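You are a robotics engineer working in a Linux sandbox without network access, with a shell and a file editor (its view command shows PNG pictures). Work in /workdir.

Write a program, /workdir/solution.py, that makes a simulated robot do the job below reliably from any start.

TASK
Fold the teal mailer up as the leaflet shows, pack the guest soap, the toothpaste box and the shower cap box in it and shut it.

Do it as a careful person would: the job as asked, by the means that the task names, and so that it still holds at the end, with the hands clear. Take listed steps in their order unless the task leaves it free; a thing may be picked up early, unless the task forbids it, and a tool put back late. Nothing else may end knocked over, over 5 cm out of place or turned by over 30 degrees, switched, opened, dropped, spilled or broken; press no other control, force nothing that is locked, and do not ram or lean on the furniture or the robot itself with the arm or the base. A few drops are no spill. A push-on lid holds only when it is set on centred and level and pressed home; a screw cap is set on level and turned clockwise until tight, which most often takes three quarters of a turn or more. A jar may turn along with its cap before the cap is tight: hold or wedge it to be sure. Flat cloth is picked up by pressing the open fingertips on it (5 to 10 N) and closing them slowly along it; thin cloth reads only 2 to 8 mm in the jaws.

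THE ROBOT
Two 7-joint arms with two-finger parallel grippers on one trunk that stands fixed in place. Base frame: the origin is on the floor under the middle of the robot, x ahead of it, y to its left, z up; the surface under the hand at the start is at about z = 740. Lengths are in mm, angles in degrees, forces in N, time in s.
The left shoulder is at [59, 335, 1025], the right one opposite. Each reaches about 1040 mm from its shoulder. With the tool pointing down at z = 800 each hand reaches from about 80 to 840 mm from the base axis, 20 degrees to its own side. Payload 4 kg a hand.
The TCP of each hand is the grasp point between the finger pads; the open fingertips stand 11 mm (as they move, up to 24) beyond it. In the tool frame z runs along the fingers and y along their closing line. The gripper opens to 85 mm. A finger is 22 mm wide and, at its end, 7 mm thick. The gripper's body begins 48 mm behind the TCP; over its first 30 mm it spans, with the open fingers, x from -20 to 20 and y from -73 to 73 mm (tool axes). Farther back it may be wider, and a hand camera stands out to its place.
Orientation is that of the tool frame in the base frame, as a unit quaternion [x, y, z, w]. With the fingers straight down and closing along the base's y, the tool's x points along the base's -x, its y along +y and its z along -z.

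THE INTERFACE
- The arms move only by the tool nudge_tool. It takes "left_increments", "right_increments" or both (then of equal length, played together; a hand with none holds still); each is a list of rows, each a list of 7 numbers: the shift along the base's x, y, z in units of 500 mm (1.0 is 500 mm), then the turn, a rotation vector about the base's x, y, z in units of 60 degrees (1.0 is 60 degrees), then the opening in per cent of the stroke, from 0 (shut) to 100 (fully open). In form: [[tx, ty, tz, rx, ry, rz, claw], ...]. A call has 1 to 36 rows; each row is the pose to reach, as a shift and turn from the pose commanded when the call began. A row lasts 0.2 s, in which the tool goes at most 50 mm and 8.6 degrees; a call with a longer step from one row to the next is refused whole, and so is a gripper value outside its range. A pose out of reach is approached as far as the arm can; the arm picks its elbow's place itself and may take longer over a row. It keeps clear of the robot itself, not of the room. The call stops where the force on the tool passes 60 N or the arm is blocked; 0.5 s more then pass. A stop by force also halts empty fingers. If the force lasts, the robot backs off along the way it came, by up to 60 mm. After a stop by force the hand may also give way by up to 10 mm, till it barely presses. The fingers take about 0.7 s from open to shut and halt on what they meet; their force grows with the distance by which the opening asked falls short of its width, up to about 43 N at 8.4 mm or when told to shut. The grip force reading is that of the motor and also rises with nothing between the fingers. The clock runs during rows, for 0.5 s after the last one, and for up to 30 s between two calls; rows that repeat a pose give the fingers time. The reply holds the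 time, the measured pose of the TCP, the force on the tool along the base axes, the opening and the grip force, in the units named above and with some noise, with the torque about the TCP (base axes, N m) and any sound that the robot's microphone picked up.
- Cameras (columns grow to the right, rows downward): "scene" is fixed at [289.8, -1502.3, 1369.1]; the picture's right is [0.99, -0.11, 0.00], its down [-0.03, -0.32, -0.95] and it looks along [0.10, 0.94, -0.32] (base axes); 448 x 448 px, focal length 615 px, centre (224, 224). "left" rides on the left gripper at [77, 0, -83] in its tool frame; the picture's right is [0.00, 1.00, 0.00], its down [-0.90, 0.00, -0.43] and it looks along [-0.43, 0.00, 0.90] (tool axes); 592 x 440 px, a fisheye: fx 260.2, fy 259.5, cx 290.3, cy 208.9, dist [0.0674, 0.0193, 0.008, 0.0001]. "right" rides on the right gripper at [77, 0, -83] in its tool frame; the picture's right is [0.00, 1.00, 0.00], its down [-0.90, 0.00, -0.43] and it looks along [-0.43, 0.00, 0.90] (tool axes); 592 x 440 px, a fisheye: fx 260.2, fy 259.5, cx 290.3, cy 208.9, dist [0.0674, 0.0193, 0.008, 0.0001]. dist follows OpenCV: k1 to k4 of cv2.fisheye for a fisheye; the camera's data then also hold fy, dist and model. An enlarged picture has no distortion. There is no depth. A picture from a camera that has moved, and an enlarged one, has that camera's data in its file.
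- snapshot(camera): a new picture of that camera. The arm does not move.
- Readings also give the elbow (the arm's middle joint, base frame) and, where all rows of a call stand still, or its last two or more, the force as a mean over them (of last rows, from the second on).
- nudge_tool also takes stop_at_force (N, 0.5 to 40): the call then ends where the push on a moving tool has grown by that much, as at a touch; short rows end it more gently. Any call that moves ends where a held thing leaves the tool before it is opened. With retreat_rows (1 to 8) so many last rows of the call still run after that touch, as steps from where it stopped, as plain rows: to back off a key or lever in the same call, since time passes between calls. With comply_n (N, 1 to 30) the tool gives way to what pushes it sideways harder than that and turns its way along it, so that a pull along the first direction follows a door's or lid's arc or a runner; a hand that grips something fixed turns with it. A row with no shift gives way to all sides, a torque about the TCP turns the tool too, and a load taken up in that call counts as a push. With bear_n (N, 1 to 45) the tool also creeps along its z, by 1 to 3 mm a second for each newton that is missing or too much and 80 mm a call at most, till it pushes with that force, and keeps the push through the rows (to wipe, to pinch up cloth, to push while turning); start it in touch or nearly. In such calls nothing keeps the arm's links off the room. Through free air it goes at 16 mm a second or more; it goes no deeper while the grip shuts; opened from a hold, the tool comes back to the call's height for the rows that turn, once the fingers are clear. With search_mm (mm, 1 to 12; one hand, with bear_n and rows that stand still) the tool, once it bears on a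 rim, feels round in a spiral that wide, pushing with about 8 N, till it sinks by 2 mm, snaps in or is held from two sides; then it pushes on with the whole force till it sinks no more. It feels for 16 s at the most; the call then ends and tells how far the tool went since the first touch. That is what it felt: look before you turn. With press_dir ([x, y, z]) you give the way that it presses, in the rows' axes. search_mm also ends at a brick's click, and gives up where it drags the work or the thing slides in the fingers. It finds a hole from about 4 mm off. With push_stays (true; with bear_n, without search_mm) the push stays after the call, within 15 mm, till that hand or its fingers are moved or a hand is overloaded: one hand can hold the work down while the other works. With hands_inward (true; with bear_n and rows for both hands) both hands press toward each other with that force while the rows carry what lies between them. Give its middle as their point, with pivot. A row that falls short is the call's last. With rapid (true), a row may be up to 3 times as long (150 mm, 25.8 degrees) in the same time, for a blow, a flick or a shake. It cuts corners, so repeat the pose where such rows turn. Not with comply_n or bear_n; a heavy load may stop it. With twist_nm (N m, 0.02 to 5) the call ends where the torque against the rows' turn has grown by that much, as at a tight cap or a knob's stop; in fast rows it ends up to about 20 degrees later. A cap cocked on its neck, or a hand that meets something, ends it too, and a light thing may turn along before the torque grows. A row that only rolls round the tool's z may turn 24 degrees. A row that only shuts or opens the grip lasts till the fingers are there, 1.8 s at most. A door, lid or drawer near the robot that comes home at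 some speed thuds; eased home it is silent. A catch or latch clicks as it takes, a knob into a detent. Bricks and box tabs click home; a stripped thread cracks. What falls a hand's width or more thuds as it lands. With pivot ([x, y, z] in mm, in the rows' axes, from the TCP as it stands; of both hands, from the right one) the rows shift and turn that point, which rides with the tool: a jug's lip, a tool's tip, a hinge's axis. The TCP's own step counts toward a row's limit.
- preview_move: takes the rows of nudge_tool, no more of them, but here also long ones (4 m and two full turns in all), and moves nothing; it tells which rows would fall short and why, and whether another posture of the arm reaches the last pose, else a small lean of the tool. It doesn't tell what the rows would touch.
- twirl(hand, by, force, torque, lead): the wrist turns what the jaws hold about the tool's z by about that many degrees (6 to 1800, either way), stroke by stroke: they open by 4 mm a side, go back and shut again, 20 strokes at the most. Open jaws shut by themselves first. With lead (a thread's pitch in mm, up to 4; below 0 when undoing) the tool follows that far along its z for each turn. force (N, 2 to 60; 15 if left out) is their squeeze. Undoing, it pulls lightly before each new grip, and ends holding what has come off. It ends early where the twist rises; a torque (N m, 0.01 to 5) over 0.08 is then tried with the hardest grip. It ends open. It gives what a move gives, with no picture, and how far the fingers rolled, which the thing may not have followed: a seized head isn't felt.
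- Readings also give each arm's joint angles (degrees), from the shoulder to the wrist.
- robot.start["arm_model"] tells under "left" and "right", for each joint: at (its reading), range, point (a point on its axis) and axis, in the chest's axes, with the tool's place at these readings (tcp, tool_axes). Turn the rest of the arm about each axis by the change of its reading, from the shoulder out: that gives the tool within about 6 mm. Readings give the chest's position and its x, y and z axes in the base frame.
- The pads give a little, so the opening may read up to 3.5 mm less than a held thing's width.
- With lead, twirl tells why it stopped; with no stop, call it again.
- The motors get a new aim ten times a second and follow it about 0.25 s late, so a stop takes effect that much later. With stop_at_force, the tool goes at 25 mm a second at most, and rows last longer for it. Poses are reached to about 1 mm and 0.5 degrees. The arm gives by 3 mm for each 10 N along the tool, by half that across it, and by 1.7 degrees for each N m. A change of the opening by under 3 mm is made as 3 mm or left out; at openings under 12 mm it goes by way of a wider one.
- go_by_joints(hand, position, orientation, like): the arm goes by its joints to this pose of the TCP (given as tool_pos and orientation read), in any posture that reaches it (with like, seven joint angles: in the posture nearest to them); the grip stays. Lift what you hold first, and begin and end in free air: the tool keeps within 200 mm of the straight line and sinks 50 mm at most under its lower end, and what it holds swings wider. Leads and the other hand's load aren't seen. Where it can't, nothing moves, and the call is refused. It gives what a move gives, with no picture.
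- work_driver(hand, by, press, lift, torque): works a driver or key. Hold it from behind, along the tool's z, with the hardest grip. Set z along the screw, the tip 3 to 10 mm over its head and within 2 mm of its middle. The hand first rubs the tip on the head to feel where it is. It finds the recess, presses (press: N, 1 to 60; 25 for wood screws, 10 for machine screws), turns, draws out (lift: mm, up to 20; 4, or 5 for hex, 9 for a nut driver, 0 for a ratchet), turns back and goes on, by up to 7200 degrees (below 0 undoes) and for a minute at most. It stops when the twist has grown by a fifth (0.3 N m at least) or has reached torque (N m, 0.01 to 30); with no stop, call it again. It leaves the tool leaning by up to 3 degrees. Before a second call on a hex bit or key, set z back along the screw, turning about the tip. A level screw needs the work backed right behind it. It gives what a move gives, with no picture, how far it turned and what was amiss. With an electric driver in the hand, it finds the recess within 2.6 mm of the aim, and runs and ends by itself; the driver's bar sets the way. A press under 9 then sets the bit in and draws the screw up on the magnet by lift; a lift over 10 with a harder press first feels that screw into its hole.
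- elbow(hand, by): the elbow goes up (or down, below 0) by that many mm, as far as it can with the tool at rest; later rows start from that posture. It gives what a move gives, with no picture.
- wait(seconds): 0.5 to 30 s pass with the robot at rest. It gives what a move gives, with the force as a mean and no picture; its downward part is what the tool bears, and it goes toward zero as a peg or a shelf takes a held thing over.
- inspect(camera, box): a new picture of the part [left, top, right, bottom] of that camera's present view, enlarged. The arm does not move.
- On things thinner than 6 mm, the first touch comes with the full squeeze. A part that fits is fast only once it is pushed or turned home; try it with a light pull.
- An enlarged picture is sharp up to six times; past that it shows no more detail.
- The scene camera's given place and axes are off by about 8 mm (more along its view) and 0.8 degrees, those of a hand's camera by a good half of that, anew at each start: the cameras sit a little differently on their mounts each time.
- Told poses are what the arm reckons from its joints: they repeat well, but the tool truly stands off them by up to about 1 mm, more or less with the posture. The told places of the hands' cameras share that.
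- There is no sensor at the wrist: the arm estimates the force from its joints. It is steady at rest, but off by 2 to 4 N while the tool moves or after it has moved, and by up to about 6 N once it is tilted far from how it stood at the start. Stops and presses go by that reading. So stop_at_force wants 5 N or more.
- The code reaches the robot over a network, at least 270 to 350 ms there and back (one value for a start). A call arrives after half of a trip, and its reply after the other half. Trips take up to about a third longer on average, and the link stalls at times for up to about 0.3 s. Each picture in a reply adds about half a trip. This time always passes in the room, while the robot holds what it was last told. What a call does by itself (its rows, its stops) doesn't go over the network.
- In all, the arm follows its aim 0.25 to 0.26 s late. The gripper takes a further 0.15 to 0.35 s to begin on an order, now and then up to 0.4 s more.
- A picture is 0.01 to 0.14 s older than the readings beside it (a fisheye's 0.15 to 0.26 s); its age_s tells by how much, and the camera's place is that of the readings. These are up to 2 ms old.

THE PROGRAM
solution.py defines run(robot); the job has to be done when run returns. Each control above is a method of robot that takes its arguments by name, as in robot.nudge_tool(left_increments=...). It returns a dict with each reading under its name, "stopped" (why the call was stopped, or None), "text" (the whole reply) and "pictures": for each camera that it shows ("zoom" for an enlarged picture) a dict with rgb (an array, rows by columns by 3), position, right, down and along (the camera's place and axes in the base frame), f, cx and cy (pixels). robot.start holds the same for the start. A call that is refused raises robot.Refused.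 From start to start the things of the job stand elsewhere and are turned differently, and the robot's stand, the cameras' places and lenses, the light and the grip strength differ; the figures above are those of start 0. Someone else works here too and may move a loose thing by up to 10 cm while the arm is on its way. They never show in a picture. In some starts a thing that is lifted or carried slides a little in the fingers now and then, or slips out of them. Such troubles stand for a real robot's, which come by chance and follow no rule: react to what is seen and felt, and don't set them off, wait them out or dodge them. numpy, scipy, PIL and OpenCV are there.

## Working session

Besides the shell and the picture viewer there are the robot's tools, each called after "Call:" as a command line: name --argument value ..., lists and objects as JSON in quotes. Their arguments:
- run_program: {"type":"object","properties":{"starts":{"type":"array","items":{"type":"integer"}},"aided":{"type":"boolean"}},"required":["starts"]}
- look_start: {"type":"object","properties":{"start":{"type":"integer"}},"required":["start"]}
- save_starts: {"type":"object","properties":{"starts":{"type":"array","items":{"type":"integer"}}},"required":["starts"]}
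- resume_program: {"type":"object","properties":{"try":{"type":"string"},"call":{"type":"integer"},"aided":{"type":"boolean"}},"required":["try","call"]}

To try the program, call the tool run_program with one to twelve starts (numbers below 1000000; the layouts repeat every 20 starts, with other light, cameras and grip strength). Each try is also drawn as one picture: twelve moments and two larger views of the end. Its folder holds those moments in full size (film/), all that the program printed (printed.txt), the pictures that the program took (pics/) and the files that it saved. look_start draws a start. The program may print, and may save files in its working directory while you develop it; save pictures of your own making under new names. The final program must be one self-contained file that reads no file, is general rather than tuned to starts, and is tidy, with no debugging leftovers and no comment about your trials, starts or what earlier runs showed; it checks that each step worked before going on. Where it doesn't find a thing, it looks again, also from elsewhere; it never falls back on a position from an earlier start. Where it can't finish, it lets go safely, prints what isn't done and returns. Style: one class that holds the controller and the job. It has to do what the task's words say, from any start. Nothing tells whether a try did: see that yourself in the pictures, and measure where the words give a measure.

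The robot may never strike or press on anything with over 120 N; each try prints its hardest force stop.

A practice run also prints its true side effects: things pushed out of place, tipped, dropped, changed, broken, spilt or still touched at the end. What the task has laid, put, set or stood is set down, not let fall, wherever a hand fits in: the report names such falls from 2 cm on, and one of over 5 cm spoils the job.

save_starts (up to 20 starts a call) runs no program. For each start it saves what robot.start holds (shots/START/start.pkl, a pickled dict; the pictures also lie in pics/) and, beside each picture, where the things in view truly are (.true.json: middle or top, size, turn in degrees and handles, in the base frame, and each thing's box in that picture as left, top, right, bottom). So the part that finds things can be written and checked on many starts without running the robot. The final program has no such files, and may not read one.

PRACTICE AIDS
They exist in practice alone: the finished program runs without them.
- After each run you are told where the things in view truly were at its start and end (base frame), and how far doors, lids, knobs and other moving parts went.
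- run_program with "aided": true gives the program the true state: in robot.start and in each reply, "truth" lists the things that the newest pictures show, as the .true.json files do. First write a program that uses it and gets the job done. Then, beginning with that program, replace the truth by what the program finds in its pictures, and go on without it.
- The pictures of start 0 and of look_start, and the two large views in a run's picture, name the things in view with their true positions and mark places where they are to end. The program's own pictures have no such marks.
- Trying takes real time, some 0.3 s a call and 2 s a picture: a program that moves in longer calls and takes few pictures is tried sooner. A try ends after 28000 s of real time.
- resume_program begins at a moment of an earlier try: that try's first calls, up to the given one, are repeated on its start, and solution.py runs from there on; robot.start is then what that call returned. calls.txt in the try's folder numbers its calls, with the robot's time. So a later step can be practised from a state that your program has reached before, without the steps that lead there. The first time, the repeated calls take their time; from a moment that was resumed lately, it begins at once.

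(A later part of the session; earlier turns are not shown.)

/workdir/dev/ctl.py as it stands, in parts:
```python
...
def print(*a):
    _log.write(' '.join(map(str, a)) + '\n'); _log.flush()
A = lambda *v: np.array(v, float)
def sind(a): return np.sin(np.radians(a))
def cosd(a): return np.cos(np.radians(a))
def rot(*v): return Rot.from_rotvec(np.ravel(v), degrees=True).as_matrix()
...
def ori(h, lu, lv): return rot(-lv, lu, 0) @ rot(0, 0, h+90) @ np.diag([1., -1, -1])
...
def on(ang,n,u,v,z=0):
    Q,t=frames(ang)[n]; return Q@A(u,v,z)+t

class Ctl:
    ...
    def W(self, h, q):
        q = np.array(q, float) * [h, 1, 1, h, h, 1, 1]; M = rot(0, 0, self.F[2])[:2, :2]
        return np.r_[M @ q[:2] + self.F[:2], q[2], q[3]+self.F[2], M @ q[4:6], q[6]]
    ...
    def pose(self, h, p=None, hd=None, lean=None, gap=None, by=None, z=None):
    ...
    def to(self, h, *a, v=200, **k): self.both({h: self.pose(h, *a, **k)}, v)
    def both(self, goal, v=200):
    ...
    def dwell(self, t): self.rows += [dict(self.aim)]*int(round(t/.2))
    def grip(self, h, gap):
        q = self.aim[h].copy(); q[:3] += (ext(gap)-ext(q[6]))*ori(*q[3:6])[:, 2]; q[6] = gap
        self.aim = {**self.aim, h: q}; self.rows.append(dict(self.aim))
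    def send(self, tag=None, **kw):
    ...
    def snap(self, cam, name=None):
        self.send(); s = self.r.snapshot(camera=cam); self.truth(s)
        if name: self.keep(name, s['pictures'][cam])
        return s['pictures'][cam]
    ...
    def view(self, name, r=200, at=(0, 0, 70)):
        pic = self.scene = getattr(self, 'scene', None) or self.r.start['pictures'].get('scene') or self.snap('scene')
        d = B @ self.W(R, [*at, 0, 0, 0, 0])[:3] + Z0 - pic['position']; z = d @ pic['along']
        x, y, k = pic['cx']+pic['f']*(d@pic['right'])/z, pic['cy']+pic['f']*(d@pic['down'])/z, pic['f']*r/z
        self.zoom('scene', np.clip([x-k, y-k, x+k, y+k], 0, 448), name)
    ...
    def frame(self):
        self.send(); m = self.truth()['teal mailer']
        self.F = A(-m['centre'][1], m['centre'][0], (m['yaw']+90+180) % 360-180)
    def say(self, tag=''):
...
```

```bash
cd /workdir; cat > dev/s2.py <<'E'
def frontwall(b):
    F = b.F.copy(); goal = A(0, 490, 0)
    b.to(L, z=0)
    b.both({R: b.pose(R, (130, 130, 200))})
    n = int(np.linalg.norm(goal[:2]-F[:2])/10)+1
    for i in range(1, n+1):
        b.F = F+(goal-F)*i/n; b.to(L, (190, 6, 0), hd=90, lean=(32, 0))
    b.dwell(.4); b.to(L, z=40); b.send('dragged'); b.frame()
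    b.both({L: b.pose(L, (60, -60, 60), hd=45, lean=(5, -20), gap=0), R: b.pose(R, (130, 60, 200), lean=(40, -15))})
    b.both({L: b.pose(L, (30, -145, 40), hd=0, lean=(0, -45)), R: b.pose(R, (30, 70, 195))})
    b.to(L, z=10)
    for a in (70, 62, 53):
        b.to(R, on({'back': a}, 'flap', 30, 250, 8), v=100)
    b.send('tilt')
    b.to(L, (30, -110, 10), v=100); b.send('under')
    for a in (60, 70, 80, 88): b.to(R, on({'back': a}, 'flap', 30, 250, 8), v=100)
    b.send('rest')
    b.to(R, (90, 0, 150), hd=180, lean=(10, -10), gap=85); b.to(R, (55, 15, 60), lean=(0, 0)); b.to(R, z=10); b.dwell(.2); b.to(R, z=-12, v=40); b.send('hold'); b.frame()
    def hook(a): b.to(L, on({'front': a}, 'front', 35, -np.interp(a, [10, 50], [108, 102]), -np.interp(a, [0, 48, 90, 146], [12, 12, 8, 3])), lean=(np.interp(a, [20, 110], [0, 20]), -45))
    for a in (20, 30, 40, 50, 60): hook(a)
    b.send('a60')
    for a in (70, 80, 90, 100, 110, 120, 130, 140, 148, 156): hook(a)
    b.send('a156')
    b.dwell(3); b.send('held')
    for a in (140, 130, 120, 110, 100, 90, 70): hook(a)
    b.send('rel')
    b.both({L: b.pose(L, (55, -90, 100), lean=(15, -30)), R: b.pose(R, z=90)})
    b.both({L: b.pose(L, (55, -58, 100), hd=-90, lean=(15, 0), gap=50), R: b.pose(R, (190, 20, 90), lean=(48, 8), gap=0)}); b.frame()
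    b.to(L, (55, -54.5, 36)); b.grip(L, 0); b.dwell(.6); b.send('gripped')
    b.to(L, by=(0, 0, -2)); b.send('pressed'); b.frame()
def ears(b, h, bw):
    b.to(h, (190, 95, 22), hd=180, lean=(48, 8), gap=0); b.to(h, (133, 92, 18)); b.send('behind')
    for p, lean in [((130, 74, 20), (48, 8)), ((131, 54, 24), (48, 0)), ((120, 36, 26), (45, -10)), ((102, 28, 28), (35, -16)), ((86, 29, 28), (22, -18)), ((74, 35, 27), (12, -18)), ((66, 46, 25), (5, -18))]:
        b.to(h, p, lean=lean, v=100); b.send('be')
    b.dwell(3); b.send()
    b.to(h, (80, 25, 30), v=100); b.to(h, (110, 0, 40), v=100); b.to(h, (130, -20, 90), lean=(5, 0)); b.send('be rel')
    b.to(h, (130, -85, 90)); b.to(h, (127, -78, 32))
    for p in [(131, -53), (127, -36), (114, -23), (95, -17), (78, -23), (68, -34)]:
        b.to(h, (*p, 32), v=100); b.send('fe')
    b.dwell(3); b.send()
    b.to(h, (76, -22, 40), v=100); b.to(h, (85, -17, 90), v=100); b.send('fe rel')
def run(robot):
    b = Ctl(robot); b.frame(); b.say()
    b.sent[L] = b.aim[L] = b.W(L, (190, 6, -8, 90, 32, 0, 70))
    frontwall(b)
    ears(b, R, 70)
    b.to(R, (200, -25, 120)); b.send('end'); b.view('v_ears', 200); b.snap('right', 'r_ears')
E
cat dev/ctl.py dev/s2.py > solution.py; python3 dev/dry.py
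```

```text
dry ok: calls 28 time 63
```

Call:
resume_program --try "018_start16" --call 19 --aided true

```text
start 16: the program ran to its end; ended at 128 s after 35 calls; force stops 0; side effects: guest box front is still touched; picture: runs/021_start16/film.png
truly, at the start (base frame, mm): teal mailer middle [564.0, -80.0, 741.0], turned -85.0 degrees; guest soap middle [512.0, 222.0, 749.0], turned 129.0 degrees; teal mailer inside top [568.0, -79.0, 743.0], turned -85.0 degrees; toothpaste box middle [547.0, -421.0, 749.0], turned 103.0 degrees; shower cap box middle [728.0, 238.0, 748.0], turned 96.0 degrees; teal mailer right front ear middle [489.0, -205.0, 741.0], turned to -0.0 degrees (shut 90.0, open 0.0); teal mailer right outer wall middle [574.0, -209.0, 741.0], turned to -0.0 degrees (shut 90.0, open 0.0); teal mailer right wall top middle [577.0, -244.0, 741.0], turned to 0.0 degrees (shut 90.0, open 0.0); teal mailer front wall middle [478.0, -86.0, 741.0], turned to 0.0 degrees (shut 90.0, open 0.0); teal mailer right inner wall middle [580.0, -278.0, 741.0], turned to 0.0 degrees (shut 90.0, open 0.0); teal mailer right back ear middle [658.0, -191.0, 741.0], turned to 0.0 degrees (shut 90.0, open 0.0); teal mailer left inner wall middle [548.0, 119.0, 741.0], turned to 0.0 degrees (shut 90.0, open 0.0); teal mailer back wall middle [650.0, -73.0, 741.0], turned to -0.0 degrees (shut 90.0, open 0.0); teal mailer left wall top middle [551.0, 85.0, 741.0], turned to 0.0 degrees (shut 90.0, open 0.0); teal mailer left outer wall middle [554.0, 50.0, 741.0], turned to -0.0 degrees (shut 90.0, open 0.0); teal mailer left front ear middle [470.0, 32.0, 741.0], turned to -0.0 degrees (shut 90.0, open 0.0)
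truly, at the end (base frame, mm): teal mailer middle [477.0, -8.0, 742.0], turned -92.0 degrees; guest soap middle [528.0, 248.0, 749.0], turned 156.0 degrees; teal mailer inside top [481.0, -8.0, 743.0], turned -92.0 degrees; toothpaste box middle [547.0, -421.0, 749.0], turned 103.0 degrees; shower cap box middle [728.0, 238.0, 748.0], turned 96.0 degrees; teal mailer left front ear middle [424.0, 113.0, 772.0], turned to -9.3 degrees (shut 90.0, open 0.0); teal mailer front wall middle [423.0, -6.0, 773.0], turned to 90.4 degrees (shut 90.0, open 0.0); teal mailer left outer wall middle [482.0, 122.0, 742.0], turned to 0.2 degrees (shut 90.0, open 0.0); teal mailer left wall top middle [484.0, 156.0, 742.0], turned to -0.0 degrees (shut 90.0, open 0.0); teal mailer left back ear middle [551.0, 108.0, 768.0], turned to -1.4 degrees (shut 90.0, open 0.0); teal mailer back wall middle [546.0, -11.0, 770.0], turned to 62.1 degrees (shut 90.0, open 0.0); teal mailer right inner wall middle [468.0, -207.0, 742.0], turned to -0.0 degrees (shut 90.0, open 0.0); teal mailer right wall top middle [470.0, -173.0, 742.0], turned to 0.0 degrees (shut 90.0, open 0.0); teal mailer right front ear middle [443.0, -100.0, 772.0], turned to 93.9 degrees (shut 90.0, open 0.0); teal mailer left inner wall middle [485.0, 191.0, 742.0], turned to 0.0 degrees (shut 90.0, open 0.0); teal mailer right outer wall middle [471.0, -138.0, 742.0], turned to 0.1 degrees (shut 90.0, open 0.0)
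truly, parts that move: teal mailer right front ear turns from 90 (shut) to 0 (open) degrees: -0 at the start, -24.7 to 163.6 on the way, 93.9 at the end; teal mailer right outer wall turns from 90 (shut) to 0 (open) degrees: -0 at the start, -0 to 0.1 on the way, 0.1 at the end; teal mailer right wall top turns from 90 (shut) to 0 (open) degrees: 0 at the start, 0 to 0 on the way, 0 at the end; teal mailer front wall turns from 90 (shut) to 0 (open) degrees: 0 at the start, 0 to 145.5 on the way, 90.4 at the end; teal mailer right inner wall turns from 90 (shut) to 0 (open) degrees: 0 at the start, 0 to 0 on the way, -0 at the end; teal mailer right back ear turns from 90 (shut) to 0 (open) degrees: 0 at the start, -1.4 to 161.2 on the way, 92.6 at the end; teal mailer left inner wall turns from 90 (shut) to 0 (open) degrees: 0 at the start, 0 to 0.4 on the way, 0 at the end; teal mailer back wall turns from 90 (shut) to 0 (open) degrees: -0 at the start, -0 to 81.6 on the way, 62.1 at the end
```

```bash
cd /workdir; cat > dev/lg <<'E'
#!/bin/sh
cd /workdir; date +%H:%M; sed 's/ [a-z]*=-\?1\b//g' $(dev/last)/log.txt; tail -1 $(dev/last)/calls.txt | cut -c1-40
E
chmod +x dev/lg; dev/lg
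```

```text
12:20
 t=51 L(189,6,8) F(4,-5,35) w73 R(63,165,168) F(1,-1,-1) w0 M(52,442,1,0) t0 | bw=76
dragged t=56 L(191,6,41) F(-1,-1,-1) w70 R(182,82,201) F(1,-1,-1) w0 M(10,471,0,-1) t0 | bw=72
tilt t=65 L(31,-145,10) F(0,-2,-0) w0 R(30,165,162) F(-0,-0,-1) w0 M(10,473,14,-1) t14 | bw=66
under t=66 L(31,-110,11) F(1,-2,-1) w0 R(30,166,162) F(0,-0,-1) w0 M(10,473,14,-1) t14 | bw=66
rest t=68 L(31,-110,11) F(1,-2,-1) w0 R(30,53,197) F(0,0,-1) w0 M(10,472,10,-1) t10 | bw=66
hold t=73 L(31,-110,10) F(2,-4,-0) w0 R(54,17,2) F(4,-4,28) w86 M(9,474,0,-2) t0 | bw=66 fw=23
a60 t=75 L(35,-88,37) F(-0,-5,-6) w0 R(54,16,2) F(3,-2,27) w86 M(8,477,0,-3) t0 | bw=66 fw=58
a156 t=78 L(35,-15,32) F(1,-12,14) w0 R(54,16,2) F(2,-1,26) w86 M(8,477,0,-3) t0 | bw=66 fw=142 lfe=-13 rfe=-13
held t=82 L(35,-14,30) F(0,-10,11) w0 R(54,16,2) F(2,-2,26) w86 M(8,477,0,-3) t0 | bw=66 fw=146 lfe=-25 rfe=-25
rel t=84 L(36,-80,44) F(1,-1,-1) w0 R(54,16,2) F(2,-2,26) w86 M(8,477,0,-3) t0 | bw=66 fw=83 lfe=-9 rfe=-9
gripped t=93 L(55,-54,34) F(-0,-2,-0) w3 R(191,21,89) F(-0,-1,-0) w0 e1133 q(-52,76,-75,99,28,52,160) M(7,477,1,-2) t0 | bw=66 fw=90 lfe=-9
pressed t=94 L(55,-54,33) F(1,-3,4) w3 R(191,21,90) F(-0,-1,-0) w0 e1133 q(-52,76,-75,99,28,52,160) M(8,477,1,-2) t0 | bw=66 fw=90 lfe=-9
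behind t=96 L(56,-54,33) F(0,-3,6) w3 R(133,91,18) F(-0,-0,-0) w0 e1060 q(-40,86,-73,85,35,52,158) M(8,477,1,-2) t0 | bw=66 fw=90 lfe=-9
be t=98 L(56,-54,33) F(-0,-2,4) w3 R(130,74,20) F(1,1,-1) w0 e1066 q(-40,85,-73,89,35,49,156) M(8,477,1,-2) t0 | bw=68 fw=90 lfe=-9 rbe=5
be t=100 L(55,-55,33) F(1,-3,3) w3 R(131,55,24) F(-1,2,-1) w0 e1091 q(-45,82,-71,102,41,36,153) M(9,475,2,-3) t1 | fw=92 lfe=-9 rbe=18 rfe=-9
be t=101 L(55,-55,33) F(-0,-3,3) w3 R(120,36,26) F(1,2,-1) w0 M(8,476,1,-3) t0 | fw=91 lfe=-9 rbe=56 rfe=-9
be t=102 L(56,-54,33) F(-0,-3,5) w3 R(102,28,28) F(1,0,-1) w0 M(7,477,1,-2) t0 | bw=82 fw=90 lfe=-9 rbe=88 rfe=-9
be t=103 L(57,-54,33) F(-0,-2,4) w3 R(86,29,28) F(1,1,-2) w0 M(6,478,1,-2) t0 | bw=76 fw=90 lfe=-9 rbe=117 rfe=-9
be t=105 L(56,-54,33) F(-0,-1,2) w3 R(74,35,27) F(2,1,-0) w0 M(7,478,1,-2) t0 | bw=69 fw=90 lfe=-9 rbe=140 rfe=-9
be t=106 L(56,-54,33) F(-0,-2,3) w3 R(66,46,25) F(0,0,0) w0 M(7,478,1,-2) t0 | bw=62 fw=90 lfe=-9 rbe=160 rfe=-9
be rel t=112 L(56,-54,33) F(-1,-2,2) w3 R(130,-20,90) F(-1,0,-1) w0 M(8,477,0,-2) t0 | fw=90 lfe=-9 rbe=93 rfe=-9
fe t=114 L(56,-53,33) F(-2,-2,2) w3 R(130,-54,31) F(0,-2,1) w0 M(7,479,1,-1) t0 | bw=62 fw=90 lfe=-9 rbe=93 rfe=18
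fe t=115 L(56,-53,33) F(-1,-1,2) w3 R(127,-36,32) F(-0,-1,1) w0 M(6,479,1,-1) t0 | bw=62 fw=90 lfe=-9 rbe=93 rfe=46
fe t=116 L(57,-54,33) F(-0,-2,2) w3 R(114,-23,32) F(1,0,-0) w0 M(6,479,1,-2) t0 | bw=62 fw=90 lfe=-9 rbe=93 rfe=78
fe t=117 L(56,-54,33) F(0,-3,4) w3 R(95,-17,32) F(2,0,-0) w0 M(7,477,1,-2) t0 | bw=62 fw=90 lfe=-9 rbe=93 rfe=112
fe t=118 L(56,-54,33) F(0,-3,3) w3 R(78,-23,32) F(2,1,-0) w0 M(7,477,0,-2) t0 | bw=62 fw=90 lfe=-9 rbe=93 rfe=140
fe t=119 L(56,-55,33) F(0,-3,3) w3 R(68,-33,32) F(1,1,-1) w0 M(7,476,0,-2) t0 | bw=62 fw=90 lfe=-9 rbe=93 rfe=164
fe rel t=125 L(55,-55,33) F(-1,-3,3) w3 R(85,-17,90) F(0,0,-1) w0 M(8,477,1,-2) t0 | bw=62 fw=90 lfe=-9 rbe=93 rfe=94
end t=126 L(55,-54,33) F(-1,-2,2) w3 R(200,-25,120) F(1,-0,-1) w0 M(8,477,1,-2) t0 | bw=62 fw=90 lfe=-9 rfe=94
54 127.7 s snapshot
```

```bash
cd /workdir; cat > dev/mont <<'E'
#!/usr/bin/env python3
import sys,glob,subprocess
from PIL import Image
d=subprocess.check_output('/workdir/dev/last').decode().strip()
f=[g for n in sys.argv[1:] for g in sorted(glob.glob(n if '/' in n else f'/workdir/{d}/{n}.png'))]
im=[Image.open(x).convert('RGB') for x in f]; n=min(3,len(im)); w=max(i.width for i in im); h=max(i.height for i in im)
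W=Image.new('RGB',(w*n,h*((len(im)+n-1)//n)))
for k,i in enumerate(im): W.paste(i,(w*(k%n),h*(k//n)))
if W.width>1500: W=W.resize((1500,W.height*1500//W.width))
W.save('/workdir/pics/a.png'); print([x.split('/')[-1] for x in f])
E
chmod +x dev/mont; dev/mont v_ears r_ears
```

```text
Traceback (most recent call last):
  File "/workdir/dev/mont", line 6, in <module>
    im=[Image.open(x).convert('RGB') for x in f]; n=min(3,len(im)); w=max(i.width for i in im); h=max(i.height for i in im)
                                                                      ~~~^^^^^^^^^^^^^^^^^^^^^
ValueError: max() iterable argument is empty
```

View /workdir/pics/a.png

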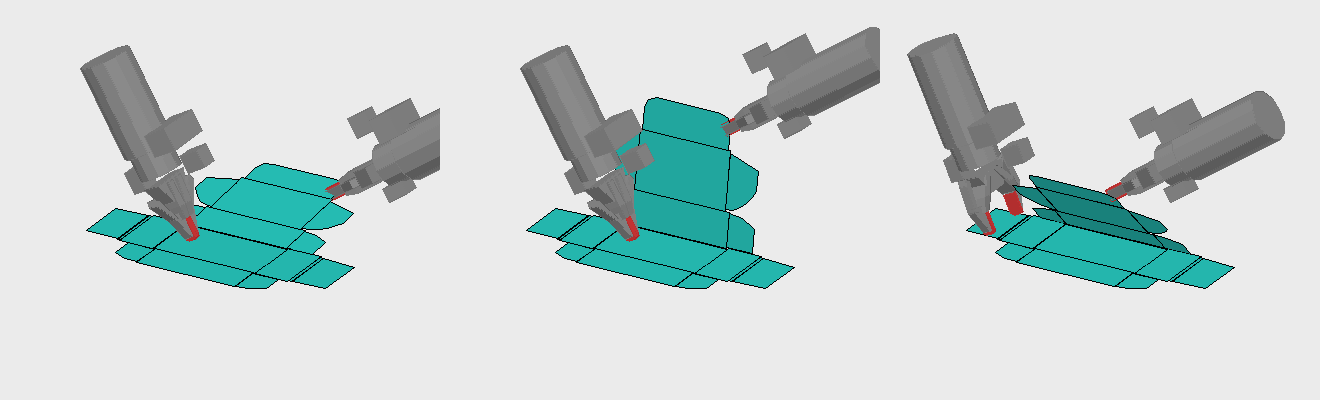

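```bash
cd /workdir; cat dev/last; dev/last; sed -i "s#f'/workdir/{d}/{n}.png'#f'{d}/{n}.png'#" dev/mont; dev/mont v_ears r_ears
```

```text
#!/bin/bash
cd /workdir/runs; echo /workdir/runs/$(ls -d * | sort -n | tail -${1:-1} | head -1)
/workdir/runs/021_start16
['v_ears.png', 'r_ears.png']
```

View /workdir/pics/a.png

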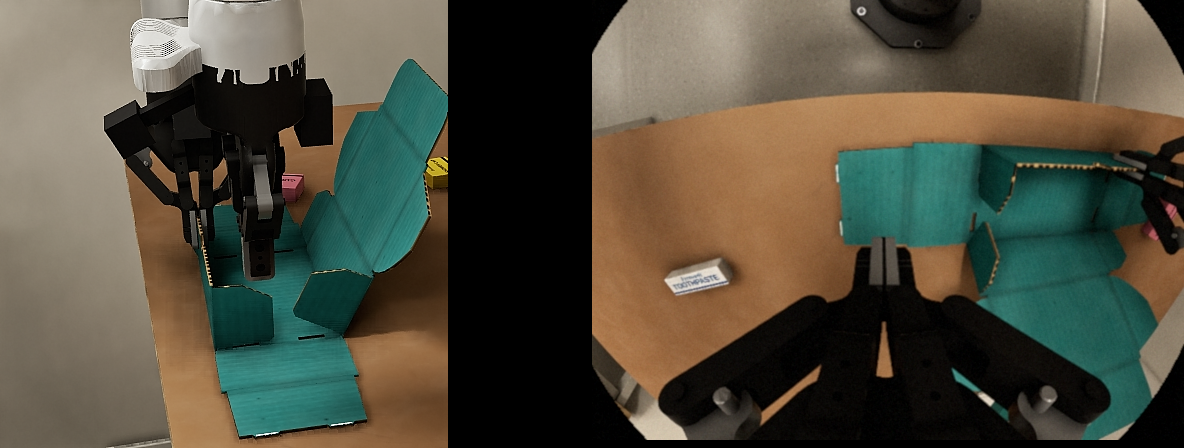

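```bash
cd /workdir
cat > dev/s3.py <<'E'
def fing(p, lean, gap, side):
    "centre tip so that the outer (+1) or inner (-1) pad tip is at p"
    return A(*p) - side*gap/2*A(cosd(lean), 0, -sind(lean))
def side(b, h):
    b.both({h: b.pose(h, fing((245, -25, 30), 52, 60, 1), hd=180, lean=(52, 0), gap=60), -h: b.pose(-h, by=(0, 0, 28))})
    b.to(h, fing((245, -25, 7), 52, 60, 1)); b.send('lifted')
    b.to(h, fing((216, -25, 7), 52, 60, 1), v=100); b.send('under'); b.view('v_under')
    b.to(-h, by=(0, 0, -29), v=100); b.send('lowered')
    for a in range(10, 91, 10):
        ln = np.interp(a, [10, 90], [52, 15])
        b.to(h, fing(on({'out': a}, 'inR', 214, np.interp(a, [10, 90], [-25, -25]), -np.interp(a, [0, 45], [8, 2])), ln, 60, 1), lean=(ln, 0))
        if a in (30, 60, 80, 90): b.send('up%d' % a)
    b.dwell(1)
    for a in (80, 70, 60, 50, 40, 35):
        ln = np.interp(a, [40, 90], [45, 15])
        b.to(h, fing(on({'out': a}, 'inR', 214, -25, -2), ln, 60, 1), lean=(ln, 0))
    b.send('rel')
    b.to(h, fing(on({'out': 35}, 'inR', 255, -25, -2), 45, 60, 1)); b.to(h, on({'out': 28}, 'inR', 255, 0), gap=0, lean=(45, -8)); b.dwell(.4)
    b.to(h, on({'out': 28}, 'inR', 212, 0)); b.send('re')
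    for a in (45, 60, 75): b.to(h, on({'out': a}, 'inR', 212, 0, -10), lean=(np.interp(a, [45, 90], [40, 30]), -8))
    b.send('75')
    for p, ln, g in [((110, 0, 114), 30, 10), ((92, 0, 114), 28, 56), ((77, 0, 110), 28, 56), ((57, 0, 93), 25, 56), ((51, 0, 69), 25, 56)]:
        b.to(h, fing(p, ln, g, -1), lean=(ln, -8), gap=g, v=100); b.send('roll')
    b.view('v_roll')
    for z, ln, g in [(38, 12, 48), (32, 4, 36), (28, 0, 24), (28, 0, 14), (28, 0, 6)]:
        b.to(h, fing((100.5, 0, z), ln, max(g, 10), 1), lean=(ln, -8), gap=g, v=50); b.dwell(.4); b.send('down')
        if g == 24: b.view('v_down')
    b.view('v_pinch')
    b.grip(h, 30); b.dwell(.4); b.send('open')
def run(robot):
    b = Ctl(robot); b.frame(); b.say()
    b.sent[L] = b.aim[L] = b.aim[L] - [0, 0, 1, 0, 0, 0, 0]
    side(b, R); b.view('v_z')
E
cat dev/ctl.py dev/s3.py > solution.py
```

```text
(no output)
```

Call:
resume_program --try "021_start16" --call 54 --aided true

```text
start 16: the program ran to its end; ended at 167 s after 27 calls; force stops 0; side effects: guest box front is still touched; guest box right inner is still touched; picture: runs/022_start16/film.png
truly, at the start (base frame, mm): teal mailer middle [564.0, -80.0, 741.0], turned -85.0 degrees; guest soap middle [512.0, 222.0, 749.0], turned 129.0 degrees; teal mailer inside top [568.0, -79.0, 743.0], turned -85.0 degrees; toothpaste box middle [547.0, -421.0, 749.0], turned 103.0 degrees; shower cap box middle [728.0, 238.0, 748.0], turned 96.0 degrees; teal mailer right front ear middle [489.0, -205.0, 741.0], turned to -0.0 degrees (shut 90.0, open 0.0); teal mailer right outer wall middle [574.0, -209.0, 741.0], turned to -0.0 degrees (shut 90.0, open 0.0); teal mailer right wall top middle [577.0, -244.0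, 741.0], turned to 0.0 degrees (shut 90.0, open 0.0); teal mailer front wall middle [478.0, -86.0, 741.0], turned to 0.0 degrees (shut 90.0, open 0.0); teal mailer right inner wall middle [580.0, -278.0, 741.0], turned to 0.0 degrees (shut 90.0, open 0.0); teal mailer right back ear middle [658.0, -191.0, 741.0], turned to 0.0 degrees (shut 90.0, open 0.0); teal mailer left inner wall middle [548.0, 119.0, 741.0], turned to 0.0 degrees (shut 90.0, open 0.0); teal mailer back wall middle [650.0, -73.0, 741.0], turned to -0.0 degrees (shut 90.0, open 0.0); teal mailer left wall top middle [551.0, 85.0, 741.0], turned to 0.0 degrees (shut 90.0, open 0.0); teal mailer left outer wall middle [554.0, 50.0, 741.0], turned to -0.0 degrees (shut 90.0, open 0.0); teal mailer left front ear middle [470.0, 32.0, 741.0], turned to -0.0 degrees (shut 90.0, open 0.0)
truly, at the end (base frame, mm): teal mailer middle [477.0, -9.0, 741.0], turned -92.0 degrees; guest soap middle [528.0, 248.0, 749.0], turned 156.0 degrees; teal mailer inside top [481.0, -10.0, 743.0], turned -92.0 degrees; toothpaste box middle [547.0, -421.0, 749.0], turned 103.0 degrees; shower cap box middle [728.0, 238.0, 748.0], turned 96.0 degrees; teal mailer right wall top middle [473.0, -107.0, 807.0], turned to 40.5 degrees (shut 90.0, open 0.0); teal mailer right inner wall middle [474.0, -87.0, 784.0], turned to 107.3 degrees (shut 90.0, open 0.0); teal mailer right outer wall middle [473.0, -108.0, 773.0], turned to 89.0 degrees (shut 90.0, open 0.0); teal mailer right front ear middle [443.0, -102.0, 772.0], turned to 93.4 degrees (shut 90.0, open 0.0); teal mailer right back ear middle [520.0, -107.0, 779.0], turned to 88.9 degrees (shut 90.0, open 0.0); teal mailer left front ear middle [424.0, 111.0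, 772.0], turned to -9.3 degrees (shut 90.0, open 0.0); teal mailer front wall middle [423.0, -7.0, 773.0], turned to 90.2 degrees (shut 90.0, open 0.0); teal mailer left outer wall middle [482.0, 120.0, 742.0], turned to 0.1 degrees (shut 90.0, open 0.0); teal mailer back wall middle [546.0, -12.0, 770.0], turned to 63.6 degrees (shut 90.0, open 0.0); teal mailer right lid wing middle [579.0, -124.0, 846.0], turned to 0.0 degrees (shut 90.0, open 0.0); teal mailer left wall top middle [484.0, 155.0, 742.0], turned to -0.0 degrees (shut 90.0, open 0.0)
truly, parts that move: teal mailer right front ear turns from 90 (shut) to 0 (open) degrees: -0 at the start, -24.7 to 163.6 on the way, 93.4 at the end; teal mailer right outer wall turns from 90 (shut) to 0 (open) degrees: -0 at the start, -0 to 90.5 on the way, 89 at the end; teal mailer right wall top turns from 90 (shut) to 0 (open) degrees: 0 at the start, 0 to 66.2 on the way, 40.5 at the end; teal mailer front wall turns from 90 (shut) to 0 (open) degrees: 0 at the start, 0 to 145.5 on the way, 90.2 at the end; teal mailer right inner wall turns from 90 (shut) to 0 (open) degrees: 0 at the start, 0 to 113.8 on the way, 107.3 at the end; teal mailer right back ear turns from 90 (shut) to 0 (open) degrees: 0 at the start, -1.4 to 161.2 on the way, 88.9 at the end; teal mailer left inner wall turns from 90 (shut) to 0 (open) degrees: 0 at the start, 0 to 0.4 on the way, 0 at the end; teal mailer back wall turns from 90 (shut) to 0 (open) degrees: -0 at the start, -0 to 81.6 on the way, 63.6 at the end
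```

```bash
cd /workdir; dev/lg; dev/mont 'v_*'
```

```text
12:25
 t=128 L(55,-55,33) F(-2,-2,3) w3 R(199,-25,120) F(0,-0,-1) w0 M(8,477,1,-2) t0 | bw=62 fw=90 lfe=-9 rfe=94
lifted t=130 L(56,-54,60) F(-1,-1,-2) w3 R(226,-24,31) F(0,-1,-1) w60 e1104 q(-63,80,-66,112,29,36,173) M(8,475,14,-2) t14 | bw=62 fw=76 lfe=-9 rfe=94
under t=132 L(56,-54,60) F(-0,-1,-2) w3 R(198,-25,31) F(-0,-1,-1) w60 e1086 q(-60,82,-69,114,37,34,163) M(8,475,14,-2) t14 | bw=62 fw=76 lfe=-9 rbe=93 rfe=94
lowered t=134 L(55,-54,33) F(-1,-0,5) w3 R(198,-25,31) F(0,-1,-1) w60 e1086 q(-60,82,-69,114,37,34,163) M(8,477,1,-2) t0 | bw=63 fw=90 lfe=-9 rbe=93 rfe=94 riw=2 row=5 rwt=3
up30 t=135 L(55,-54,33) F(-1,-0,6) w3 R(179,-25,77) F(0,0,-1) w60 M(8,477,1,-2) t0 | bw=63 fw=90 lfe=-9 rbe=93 rfe=94 riw=8 row=22 rwt=9
up60 t=137 L(55,-54,33) F(-1,0,4) w3 R(132,-24,115) F(-0,-1,0) w60 M(8,477,1,-2) t0 | fw=90 lfe=-9 rbe=93 rfe=94 riw=7 row=53 rwt=8
up80 t=138 L(55,-54,33) F(-0,-0,5) w3 R(92,-25,125) F(0,1,-1) w60 M(8,477,1,-2) t0 | fw=90 lfe=-9 rbe=93 rfe=94 riw=6 row=74 rwt=7
up90 t=139 L(55,-54,33) F(-0,-1,6) w3 R(72,-24,125) F(0,-1,-1) w60 M(8,477,1,-2) t0 | bw=63 fw=90 lfe=-9 rbe=93 rfe=94 riw=6 row=83 rwt=6
rel t=142 L(55,-54,33) F(-0,-1,6) w3 R(173,-25,87) F(0,1,-1) w60 M(8,477,0,-2) t0 | bw=63 fw=90 lfe=-9 rbe=93 rfe=94 row=41
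re t=144 L(55,-54,33) F(-2,-0,6) w3 R(199,0,55) F(-0,-1,-0) w0 M(8,477,1,-2) t0 | bw=63 fw=90 lfe=-9 rbe=93 rfe=94 row=41
75 t=147 L(55,-54,33) F(-1,-1,5) w3 R(139,-0,108) F(1,1,-2) w0 M(8,478,1,-2) t0 | fw=90 lfe=-9 rbe=93 rfe=94 riw=3 row=71 rwt=3
roll t=149 L(55,-54,33) F(-1,-1,6) w3 R(115,0,111) F(0,-0,-2) w10 M(8,478,1,-2) t0 | fw=90 lfe=-9 rbe=93 rfe=94 riw=4 row=84 rwt=4
roll t=151 L(55,-54,33) F(-1,-1,6) w3 R(118,1,101) F(-1,-0,-2) w56 M(8,478,1,-2) t0 | fw=90 lfe=-9 rbe=93 rfe=94 riw=6 row=90 rwt=7
roll t=152 L(55,-54,33) F(-1,-1,6) w3 R(103,0,97) F(1,-1,-0) w56 M(8,478,1,-2) t0 | fw=90 lfe=-9 rbe=93 rfe=94 riw=13 row=90 rwt=16
roll t=153 L(55,-54,33) F(-0,-1,7) w3 R(83,0,82) F(1,-0,2) w56 M(8,478,1,-2) t0 | bw=63 fw=90 lfe=-9 rbe=93 rfe=94 riw=14 row=90 rwt=45
roll t=154 L(55,-54,33) F(-0,-1,5) w3 R(77,-0,59) F(-0,2,2) w57 M(8,478,0,-2) t0 | bw=63 fw=90 lfe=-9 rbe=97 rfe=94 riw=22 row=90 rwt=66
down t=157 L(55,-54,33) F(-1,-1,6) w3 R(78,-0,44) F(-0,-1,2) w48 M(8,478,0,-2) t0 | bw=63 fw=90 lfe=-9 rbe=96 rfe=94 riw=66 row=90 rwt=54
down t=158 L(55,-54,33) F(-1,-1,6) w3 R(82,0,35) F(-1,-0,3) w36 M(8,478,0,-2) t0 | bw=63 fw=90 lfe=-9 rbe=90 rfe=94 riw=88 row=89 rwt=52
down t=160 L(55,-54,33) F(-1,-1,6) w3 R(86,0,32) F(-3,-1,8) w29 M(8,478,0,-2) t0 | bw=63 fw=90 lfe=-9 rbe=89 rfe=94 riw=104 row=89 rwt=46
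down t=162 L(54,-54,32) F(-4,-0,5) w3 R(89,1,32) F(-6,1,7) w24 M(9,477,0,-2) t0 | bw=63 fw=90 lfe=-9 rbe=89 rfe=94 riw=114 row=90 rwt=42
down t=164 L(53,-54,32) F(-5,-0,5) w3 R(90,0,32) F(-9,2,6) w24 M(10,477,0,-2) t0 | bw=63 fw=90 lfe=-9 rbe=89 rfe=93 riw=114 row=90 rwt=42
open t=166 L(54,-55,32) F(-4,-0,5) w3 R(87,0,34) F(-3,1,4) w31 M(9,477,0,-2) t0 | bw=64 fw=90 lfe=-9 rbe=89 rfe=93 riw=108 row=89 rwt=40
81 166.7 s inspect
['v_down.png', 'v_pinch.png', 'v_roll.png', 'v_under.png', 'v_z.png']
```

View /workdir/pics/a.png

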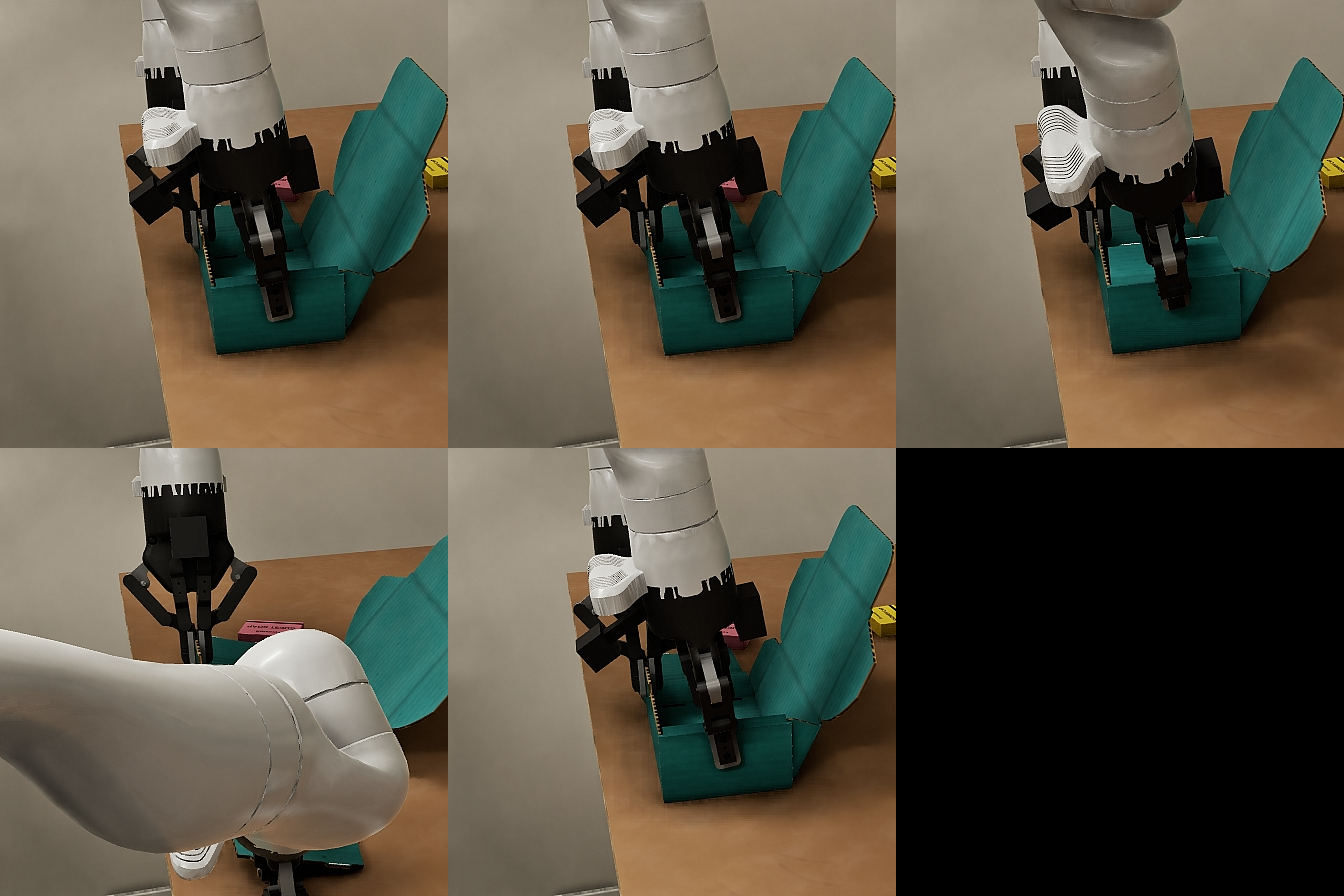

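```bash
cd /workdir; sed -n '70,76p' runs/022_start16/calls.txt | cut -c1-60; cat > dev/s4.py <<'E'
def fing(p, lean, gap, side):
    return A(*p) - side*gap/2*A(cosd(lean), 0, -sind(lean))
def run(robot):
    b = Ctl(robot); b.frame(); b.say()
    b.grip(L, 30); b.dwell(.4); b.send('let go')
    b.to(L, by=(20, 0, 60)); b.to(L, (175, -20, 110), lean=(45, 0), gap=0); b.to(L, (175, 135, 100), lean=(50, 15)); b.to(L, (125, 135, 100)); b.send('behind')
    for v in (100, 80, 70, 64, 60):
        b.to(L, (125, v, 115), v=80); b.send('push')
    h = R
    for z, ln, g in [(32, 4, 36), (28, 0, 28), (28, 0, 22), (28, 0, 17), (28, 0, 13), (28, 0, 6)]:
        b.to(h, fing((100.5, 0, z), ln, max(g, 10), 1), lean=(ln, -12), gap=g, v=50); b.dwell(.4); b.send('down')
    print(b.s['text'])
    b.view('v_pinch')
    b.grip(h, 30); b.dwell(.4); b.send('open')
    b.to(L, (125, 135, 100), v=80); b.send('off')
    b.view('v_z')
E
cat dev/ctl.py dev/s4.py > solution.py
```

```text
70 153.2 s nudge_tool
71 154.5 s nudge_tool
72 154.8 s inspect
73 156.8 s nudge_tool
74 158.4 s nudge_tool
75 160.1 s nudge_tool
76 160.4 s inspect
```

Call:
resume_program --try "022_start16" --call 73 --aided true

```text
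start 16: the program ran to its end; ended at 187 s after 19 calls; force stops 0; side effects: guest box right side is still touched; guest box right inner is still touched; picture: runs/023_start16/film.png
truly, at the start (base frame, mm): teal mailer middle [564.0, -80.0, 741.0], turned -85.0 degrees; guest soap middle [512.0, 222.0, 749.0], turned 129.0 degrees; teal mailer inside top [568.0, -79.0, 743.0], turned -85.0 degrees; toothpaste box middle [547.0, -421.0, 749.0], turned 103.0 degrees; shower cap box middle [728.0, 238.0, 748.0], turned 96.0 degrees; teal mailer right front ear middle [489.0, -205.0, 741.0], turned to -0.0 degrees (shut 90.0, open 0.0); teal mailer right outer wall middle [574.0, -209.0, 741.0], turned to -0.0 degrees (shut 90.0, open 0.0); teal mailer right wall top middle [577.0, -244.0, 741.0], turned to 0.0 degrees (shut 90.0, open 0.0); teal mailer front wall middle [478.0, -86.0, 741.0], turned to 0.0 degrees (shut 90.0, open 0.0); teal mailer right inner wall middle [580.0, -278.0, 741.0], turned to 0.0 degrees (shut 90.0, open 0.0); teal mailer right back ear middle [658.0, -191.0, 741.0], turned to 0.0 degrees (shut 90.0, open 0.0); teal mailer left inner wall middle [548.0, 119.0, 741.0], turned to 0.0 degrees (shut 90.0, open 0.0); teal mailer back wall middle [650.0, -73.0, 741.0], turned to -0.0 degrees (shut 90.0, open 0.0); teal mailer left wall top middle [551.0, 85.0, 741.0], turned to 0.0 degrees (shut 90.0, open 0.0); teal mailer left outer wall middle [554.0, 50.0, 741.0], turned to -0.0 degrees (shut 90.0, open 0.0); teal mailer left front ear middle [470.0, 32.0, 741.0], turned to -0.0 degrees (shut 90.0, open 0.0)
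truly, at the end (base frame, mm): teal mailer middle [463.0, -16.0, 741.0], turned -81.0 degrees; guest soap middle [528.0, 248.0, 749.0], turned 156.0 degrees; teal mailer inside top [467.0, -15.0, 743.0], turned -81.0 degrees; toothpaste box middle [547.0, -421.0, 749.0], turned 103.0 degrees; shower cap box middle [728.0, 238.0, 748.0], turned 96.0 degrees; teal mailer right inner wall middle [474.0, -93.0, 784.0], turned to 109.5 degrees (shut 90.0, open 0.0); teal mailer right wall top middle [477.0, -111.0, 807.0], turned to 38.0 degrees (shut 90.0, open 0.0); teal mailer right outer wall middle [477.0, -113.0, 773.0], turned to 89.2 degrees (shut 90.0, open 0.0); teal mailer right front ear middle [443.0, -114.0, 775.0], turned to 91.2 degrees (shut 90.0, open 0.0); teal mailer right back ear middle [520.0, -103.0, 778.0], turned to 89.1 degrees (shut 90.0, open 0.0); teal mailer left lid wing middle [542.0, 108.0, 850.0], turned to 1.3 degrees (shut 90.0, open 0.0); teal mailer front wall middle [405.0, -24.0, 772.0], turned to 82.5 degrees (shut 90.0, open 0.0); teal mailer back wall middle [528.0, -6.0, 771.0], turned to 67.9 degrees (shut 90.0, open 0.0); teal mailer right lid wing middle [575.0, -110.0, 849.0], turned to 0.0 degrees (shut 90.0, open 0.0); teal mailer left back ear middle [510.0, 112.0, 769.0], turned to -1.3 degrees (shut 90.0, open 0.0); teal mailer lid middle [559.0, -1.0, 849.0], turned to 1.0 degrees (shut 90.0, open 0.0)
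truly, parts that move: teal mailer right front ear turns from 90 (shut) to 0 (open) degrees: -0 at the start, -0 to 94.1 on the way, 91.2 at the end; teal mailer right outer wall turns from 90 (shut) to 0 (open) degrees: -0 at the start, -0 to 90.5 on the way, 89.2 at the end; teal mailer right wall top turns from 90 (shut) to 0 (open) degrees: 0 at the start, 0 to 66.2 on the way, 38 at the end; teal mailer front wall turns from 90 (shut) to 0 (open) degrees: 0 at the start, 0 to 90.5 on the way, 82.5 at the end; teal mailer right inner wall turns from 90 (shut) to 0 (open) degrees: 0 at the start, 0 to 112.6 on the way, 109.5 at the end; teal mailer right back ear turns from 90 (shut) to 0 (open) degrees: 0 at the start, 0 to 97.4 on the way, 89.1 at the end; teal mailer left inner wall turns from 90 (shut) to 0 (open) degrees: 0 at the start, 0 to 0 on the way, 0 at the end; teal mailer back wall turns from 90 (shut) to 0 (open) degrees: -0 at the start, -0 to 67.9 on the way, 67.9 at the end
```

```bash
cd /workdir; dev/lg | grep -v '^left_\|^right_\|^chest'; dev/mont 'v_*'
```

```text
12:30
 t=157 L(55,-55,33) F(-1,-1,6) w3 R(78,-1,44) F(-0,-1,2) w48 M(8,478,0,-2) t0 | bw=63 fw=90 lfe=-9 rbe=96 rfe=94 riw=66 row=90 rwt=54
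let go t=159 L(56,-55,33) F(-1,-1,0) w30 R(78,-1,43) F(-1,-1,1) w48 M(8,478,0,-2) t0 | bw=63 fw=83 lfe=-9 rbe=96 rfe=94 riw=64 row=90 rwt=56
behind t=163 L(125,134,98) F(-1,-1,-2) w0 R(77,-1,44) F(-1,1,1) w48 M(8,478,0,-2) t0 | bw=63 fw=83 rbe=92 rfe=94 riw=60 row=88 rwt=60
push t=164 L(125,99,113) F(-2,-0,-2) w0 R(77,-1,43) F(-0,0,1) w48 M(7,471,0,3) t0 | bw=66 fw=83 llw=3 rbe=90 rfe=94 riw=61 row=88 rwt=59
push t=165 L(125,80,114) F(-2,0,-2) w0 R(77,-1,44) F(-0,0,1) w48 M(6,463,0,8) t0 | bw=66 fw=83 llw=2 l=2 rbe=89 rfe=94 riw=62 row=87 rwt=59
push t=166 L(125,69,113) F(-2,1,-1) w0 R(77,-1,44) F(0,0,1) w48 M(6,458,1,11) t0 | bw=66 fw=83 llw=2 l=2 rbe=88 rfe=94 riw=62 row=87 rwt=59
push t=167 L(125,63,113) F(-2,1,-0) w0 R(77,-1,44) F(-0,0,1) w48 M(6,456,1,13) t0 | bw=66 fw=83 llw=2 l=2 rbe=88 rfe=94 riw=63 row=87 rwt=59
push t=168 L(125,59,113) F(-2,0,-1) w0 R(77,-1,44) F(0,0,1) w48 M(6,454,1,14) t0 | bw=67 fw=83 llw=2 l=3 rbe=88 rfe=94 riw=63 row=87 rwt=59
down t=170 L(125,60,113) F(-3,1,-1) w0 R(83,1,35) F(2,-1,6) w34 M(7,456,0,13) t0 | bw=67 fw=83 llw=2 l=4 rbe=89 rfe=91 riw=101 row=89 rwt=46
down t=172 L(125,60,113) F(-3,1,-1) w0 R(84,1,33) F(0,-1,10) w34 M(7,456,0,12) t0 | bw=67 fw=83 llw=3 l=5 rbe=89 rfe=91 riw=110 row=89 rwt=40
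down t=174 L(125,60,113) F(-3,1,-1) w0 R(85,0,33) F(-2,-1,8) w33 M(8,457,0,12) t0 | bw=67 fw=83 llw=4 l=5 rbe=89 rfe=91 riw=112 row=89 rwt=37
down t=176 L(125,60,113) F(-3,1,-1) w0 R(86,1,33) F(-3,-1,7) w32 M(10,458,0,11) t0 | bw=67 fw=83 llw=6 l=6 rbe=89 rfe=91 riw=112 row=89 rwt=37
down t=177 L(125,60,113) F(-3,1,-1) w0 R(89,0,33) F(-4,-2,8) w32 M(11,459,0,10) t0 | bw=67 fw=83 llw=8 l=7 rbe=89 rfe=91 riw=112 row=89 rwt=37
down t=179 L(125,60,113) F(-3,1,-1) w0 R(91,0,33) F(-3,-2,7) w32 M(13,460,0,9) t0 | bw=67 fw=83 llw=8 l=7 rbe=89 rfe=91 riw=112 row=89 rwt=37
time: 179.2
right joints allow a turn about the tool's z of: [360.0, -90.0]
  SHORT ["right hand out of reach, approached as far as the arm can: row 1 (row 1: the arm can't take that pose from this posture; short by 0.0 mm and 3.0 degrees)"]
  stopped: short
open t=184 L(125,59,113) F(-2,1,-2) w0 R(92,1,34) F(-5,-6,20) w33 M(15,459,0,11) t0 | bw=68 fw=82 llw=6 l=5 rbe=89 rfe=91 riw=110 row=89 rwt=38
off t=186 L(125,134,99) F(-2,-1,-1) w0 R(93,2,34) F(-4,-3,20) w33 M(16,463,0,9) t0 | bw=68 fw=82 rbe=89 rfe=91 riw=110 row=89 rwt=38
92 186.5 s inspect
['v_pinch.png', 'v_z.png']
```

View /workdir/pics/a.png

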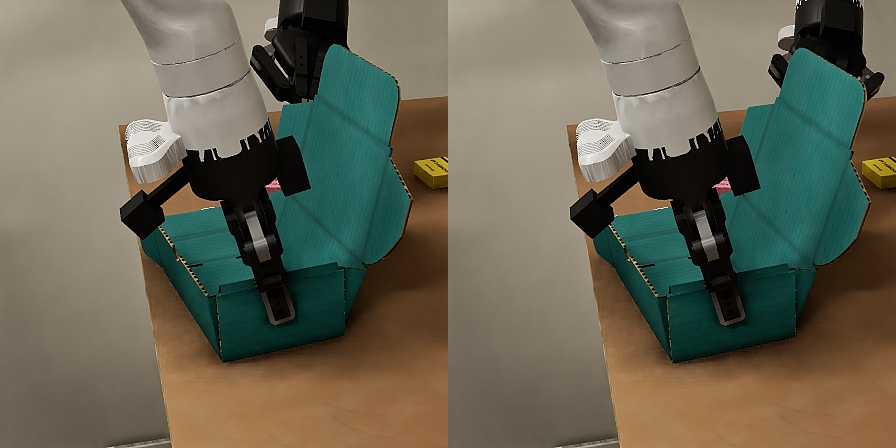

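```bash
cd /workdir; sed -n '62,66p' runs/022_start16/calls.txt | cut -c1-60; cat > dev/s4.py <<'E'
def fing(p, lean, gap, side):
    return A(*p) - side*gap/2*A(cosd(lean), 0, -sind(lean))
def tilt(a, out):
    "heading and lean of a hand that grips the flap with the back wall at angle a"
    Q = rot(a-90, 0, 0) @ ori(-90, out, 0); up = -Q[:, 2]; r = np.hypot(*up[:2]); lean = up[:2]/r*np.degrees(np.arctan2(r, up[2]))
    x = rot(-lean[1], lean[0], 0).T @ Q[:, 0]
    return dict(hd=(np.degrees(np.arctan2(x[1], x[0]))+180) % 360-270, lean=lean)
def run(robot):
    b = Ctl(robot); b.frame(); b.say(); h = R
    b.to(h, fing(on({'out': 35}, 'inR', 255, -25, -2), 45, 60, 1)); b.to(h, on({'out': 28}, 'inR', 255, 0), gap=0, lean=(45, -8))
    b.grip(L, 60); b.dwell(.4); b.send('let go')
    b.to(L, by=(20, 0, 60)); b.to(L, (60, 0, 260)); b.to(L, on({'back': 66}, 'flap', 50, 305), **tilt(66, 25)); b.to(L, on({'back': 66}, 'flap', 50, 256)); b.grip(L, 0); b.dwell(.6); b.send('flap')
    for a in (74, 82, 90): b.to(L, on({'back': a}, 'flap', 50, 255), **tilt(a+(a-66)/6, 25))
    b.send('upright')
    b.to(h, on({'out': 28}, 'inR', 212, 0))
    for a in (45, 60, 75): b.to(h, on({'out': a}, 'inR', 212, 0, -10), lean=(np.interp(a, [45, 90], [40, 30]), -10))
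    b.send('75')
    for p, ln, g in [((110, 0, 114), 30, 10), ((92, 0, 114), 28, 56), ((77, 0, 110), 28, 56), ((57, 0, 93), 25, 56), ((51, 0, 69), 25, 56)]:
        b.to(h, fing(p, ln, g, -1), lean=(ln, -10), gap=g, v=100)
    b.send('roll')
    for z, ln, g in [(38, 12, 48), (32, 4, 36), (28, 0, 28), (28, 0, 22), (28, 0, 17), (28, 0, 13), (28, 0, 6)]:
        b.to(h, fing((100.5, 0, z), ln, max(g, 10), 1), lean=(ln, -10), gap=g, v=50); b.dwell(.4); b.send('down')
    b.view('v_pinch')
    b.to(h, fing((100.5, 0, 28), 0, 30, 1), gap=30); b.dwell(.4); b.send('open'); b.view('v_z')
E
cat dev/ctl.py dev/s4.py > solution.py; python3 dev/dry.py
```

```text
62 138.0 s nudge_tool
63 139.0 s nudge_tool
64 142.1 s nudge_tool
65 144.5 s nudge_tool
66 146.8 s nudge_tool
call 4 left 5 bad rows 4 [639.  58. 987.] [  12.   74.   -7.    2.  -26.  117. -114.] 23
dry ok: calls 15 time 35
```

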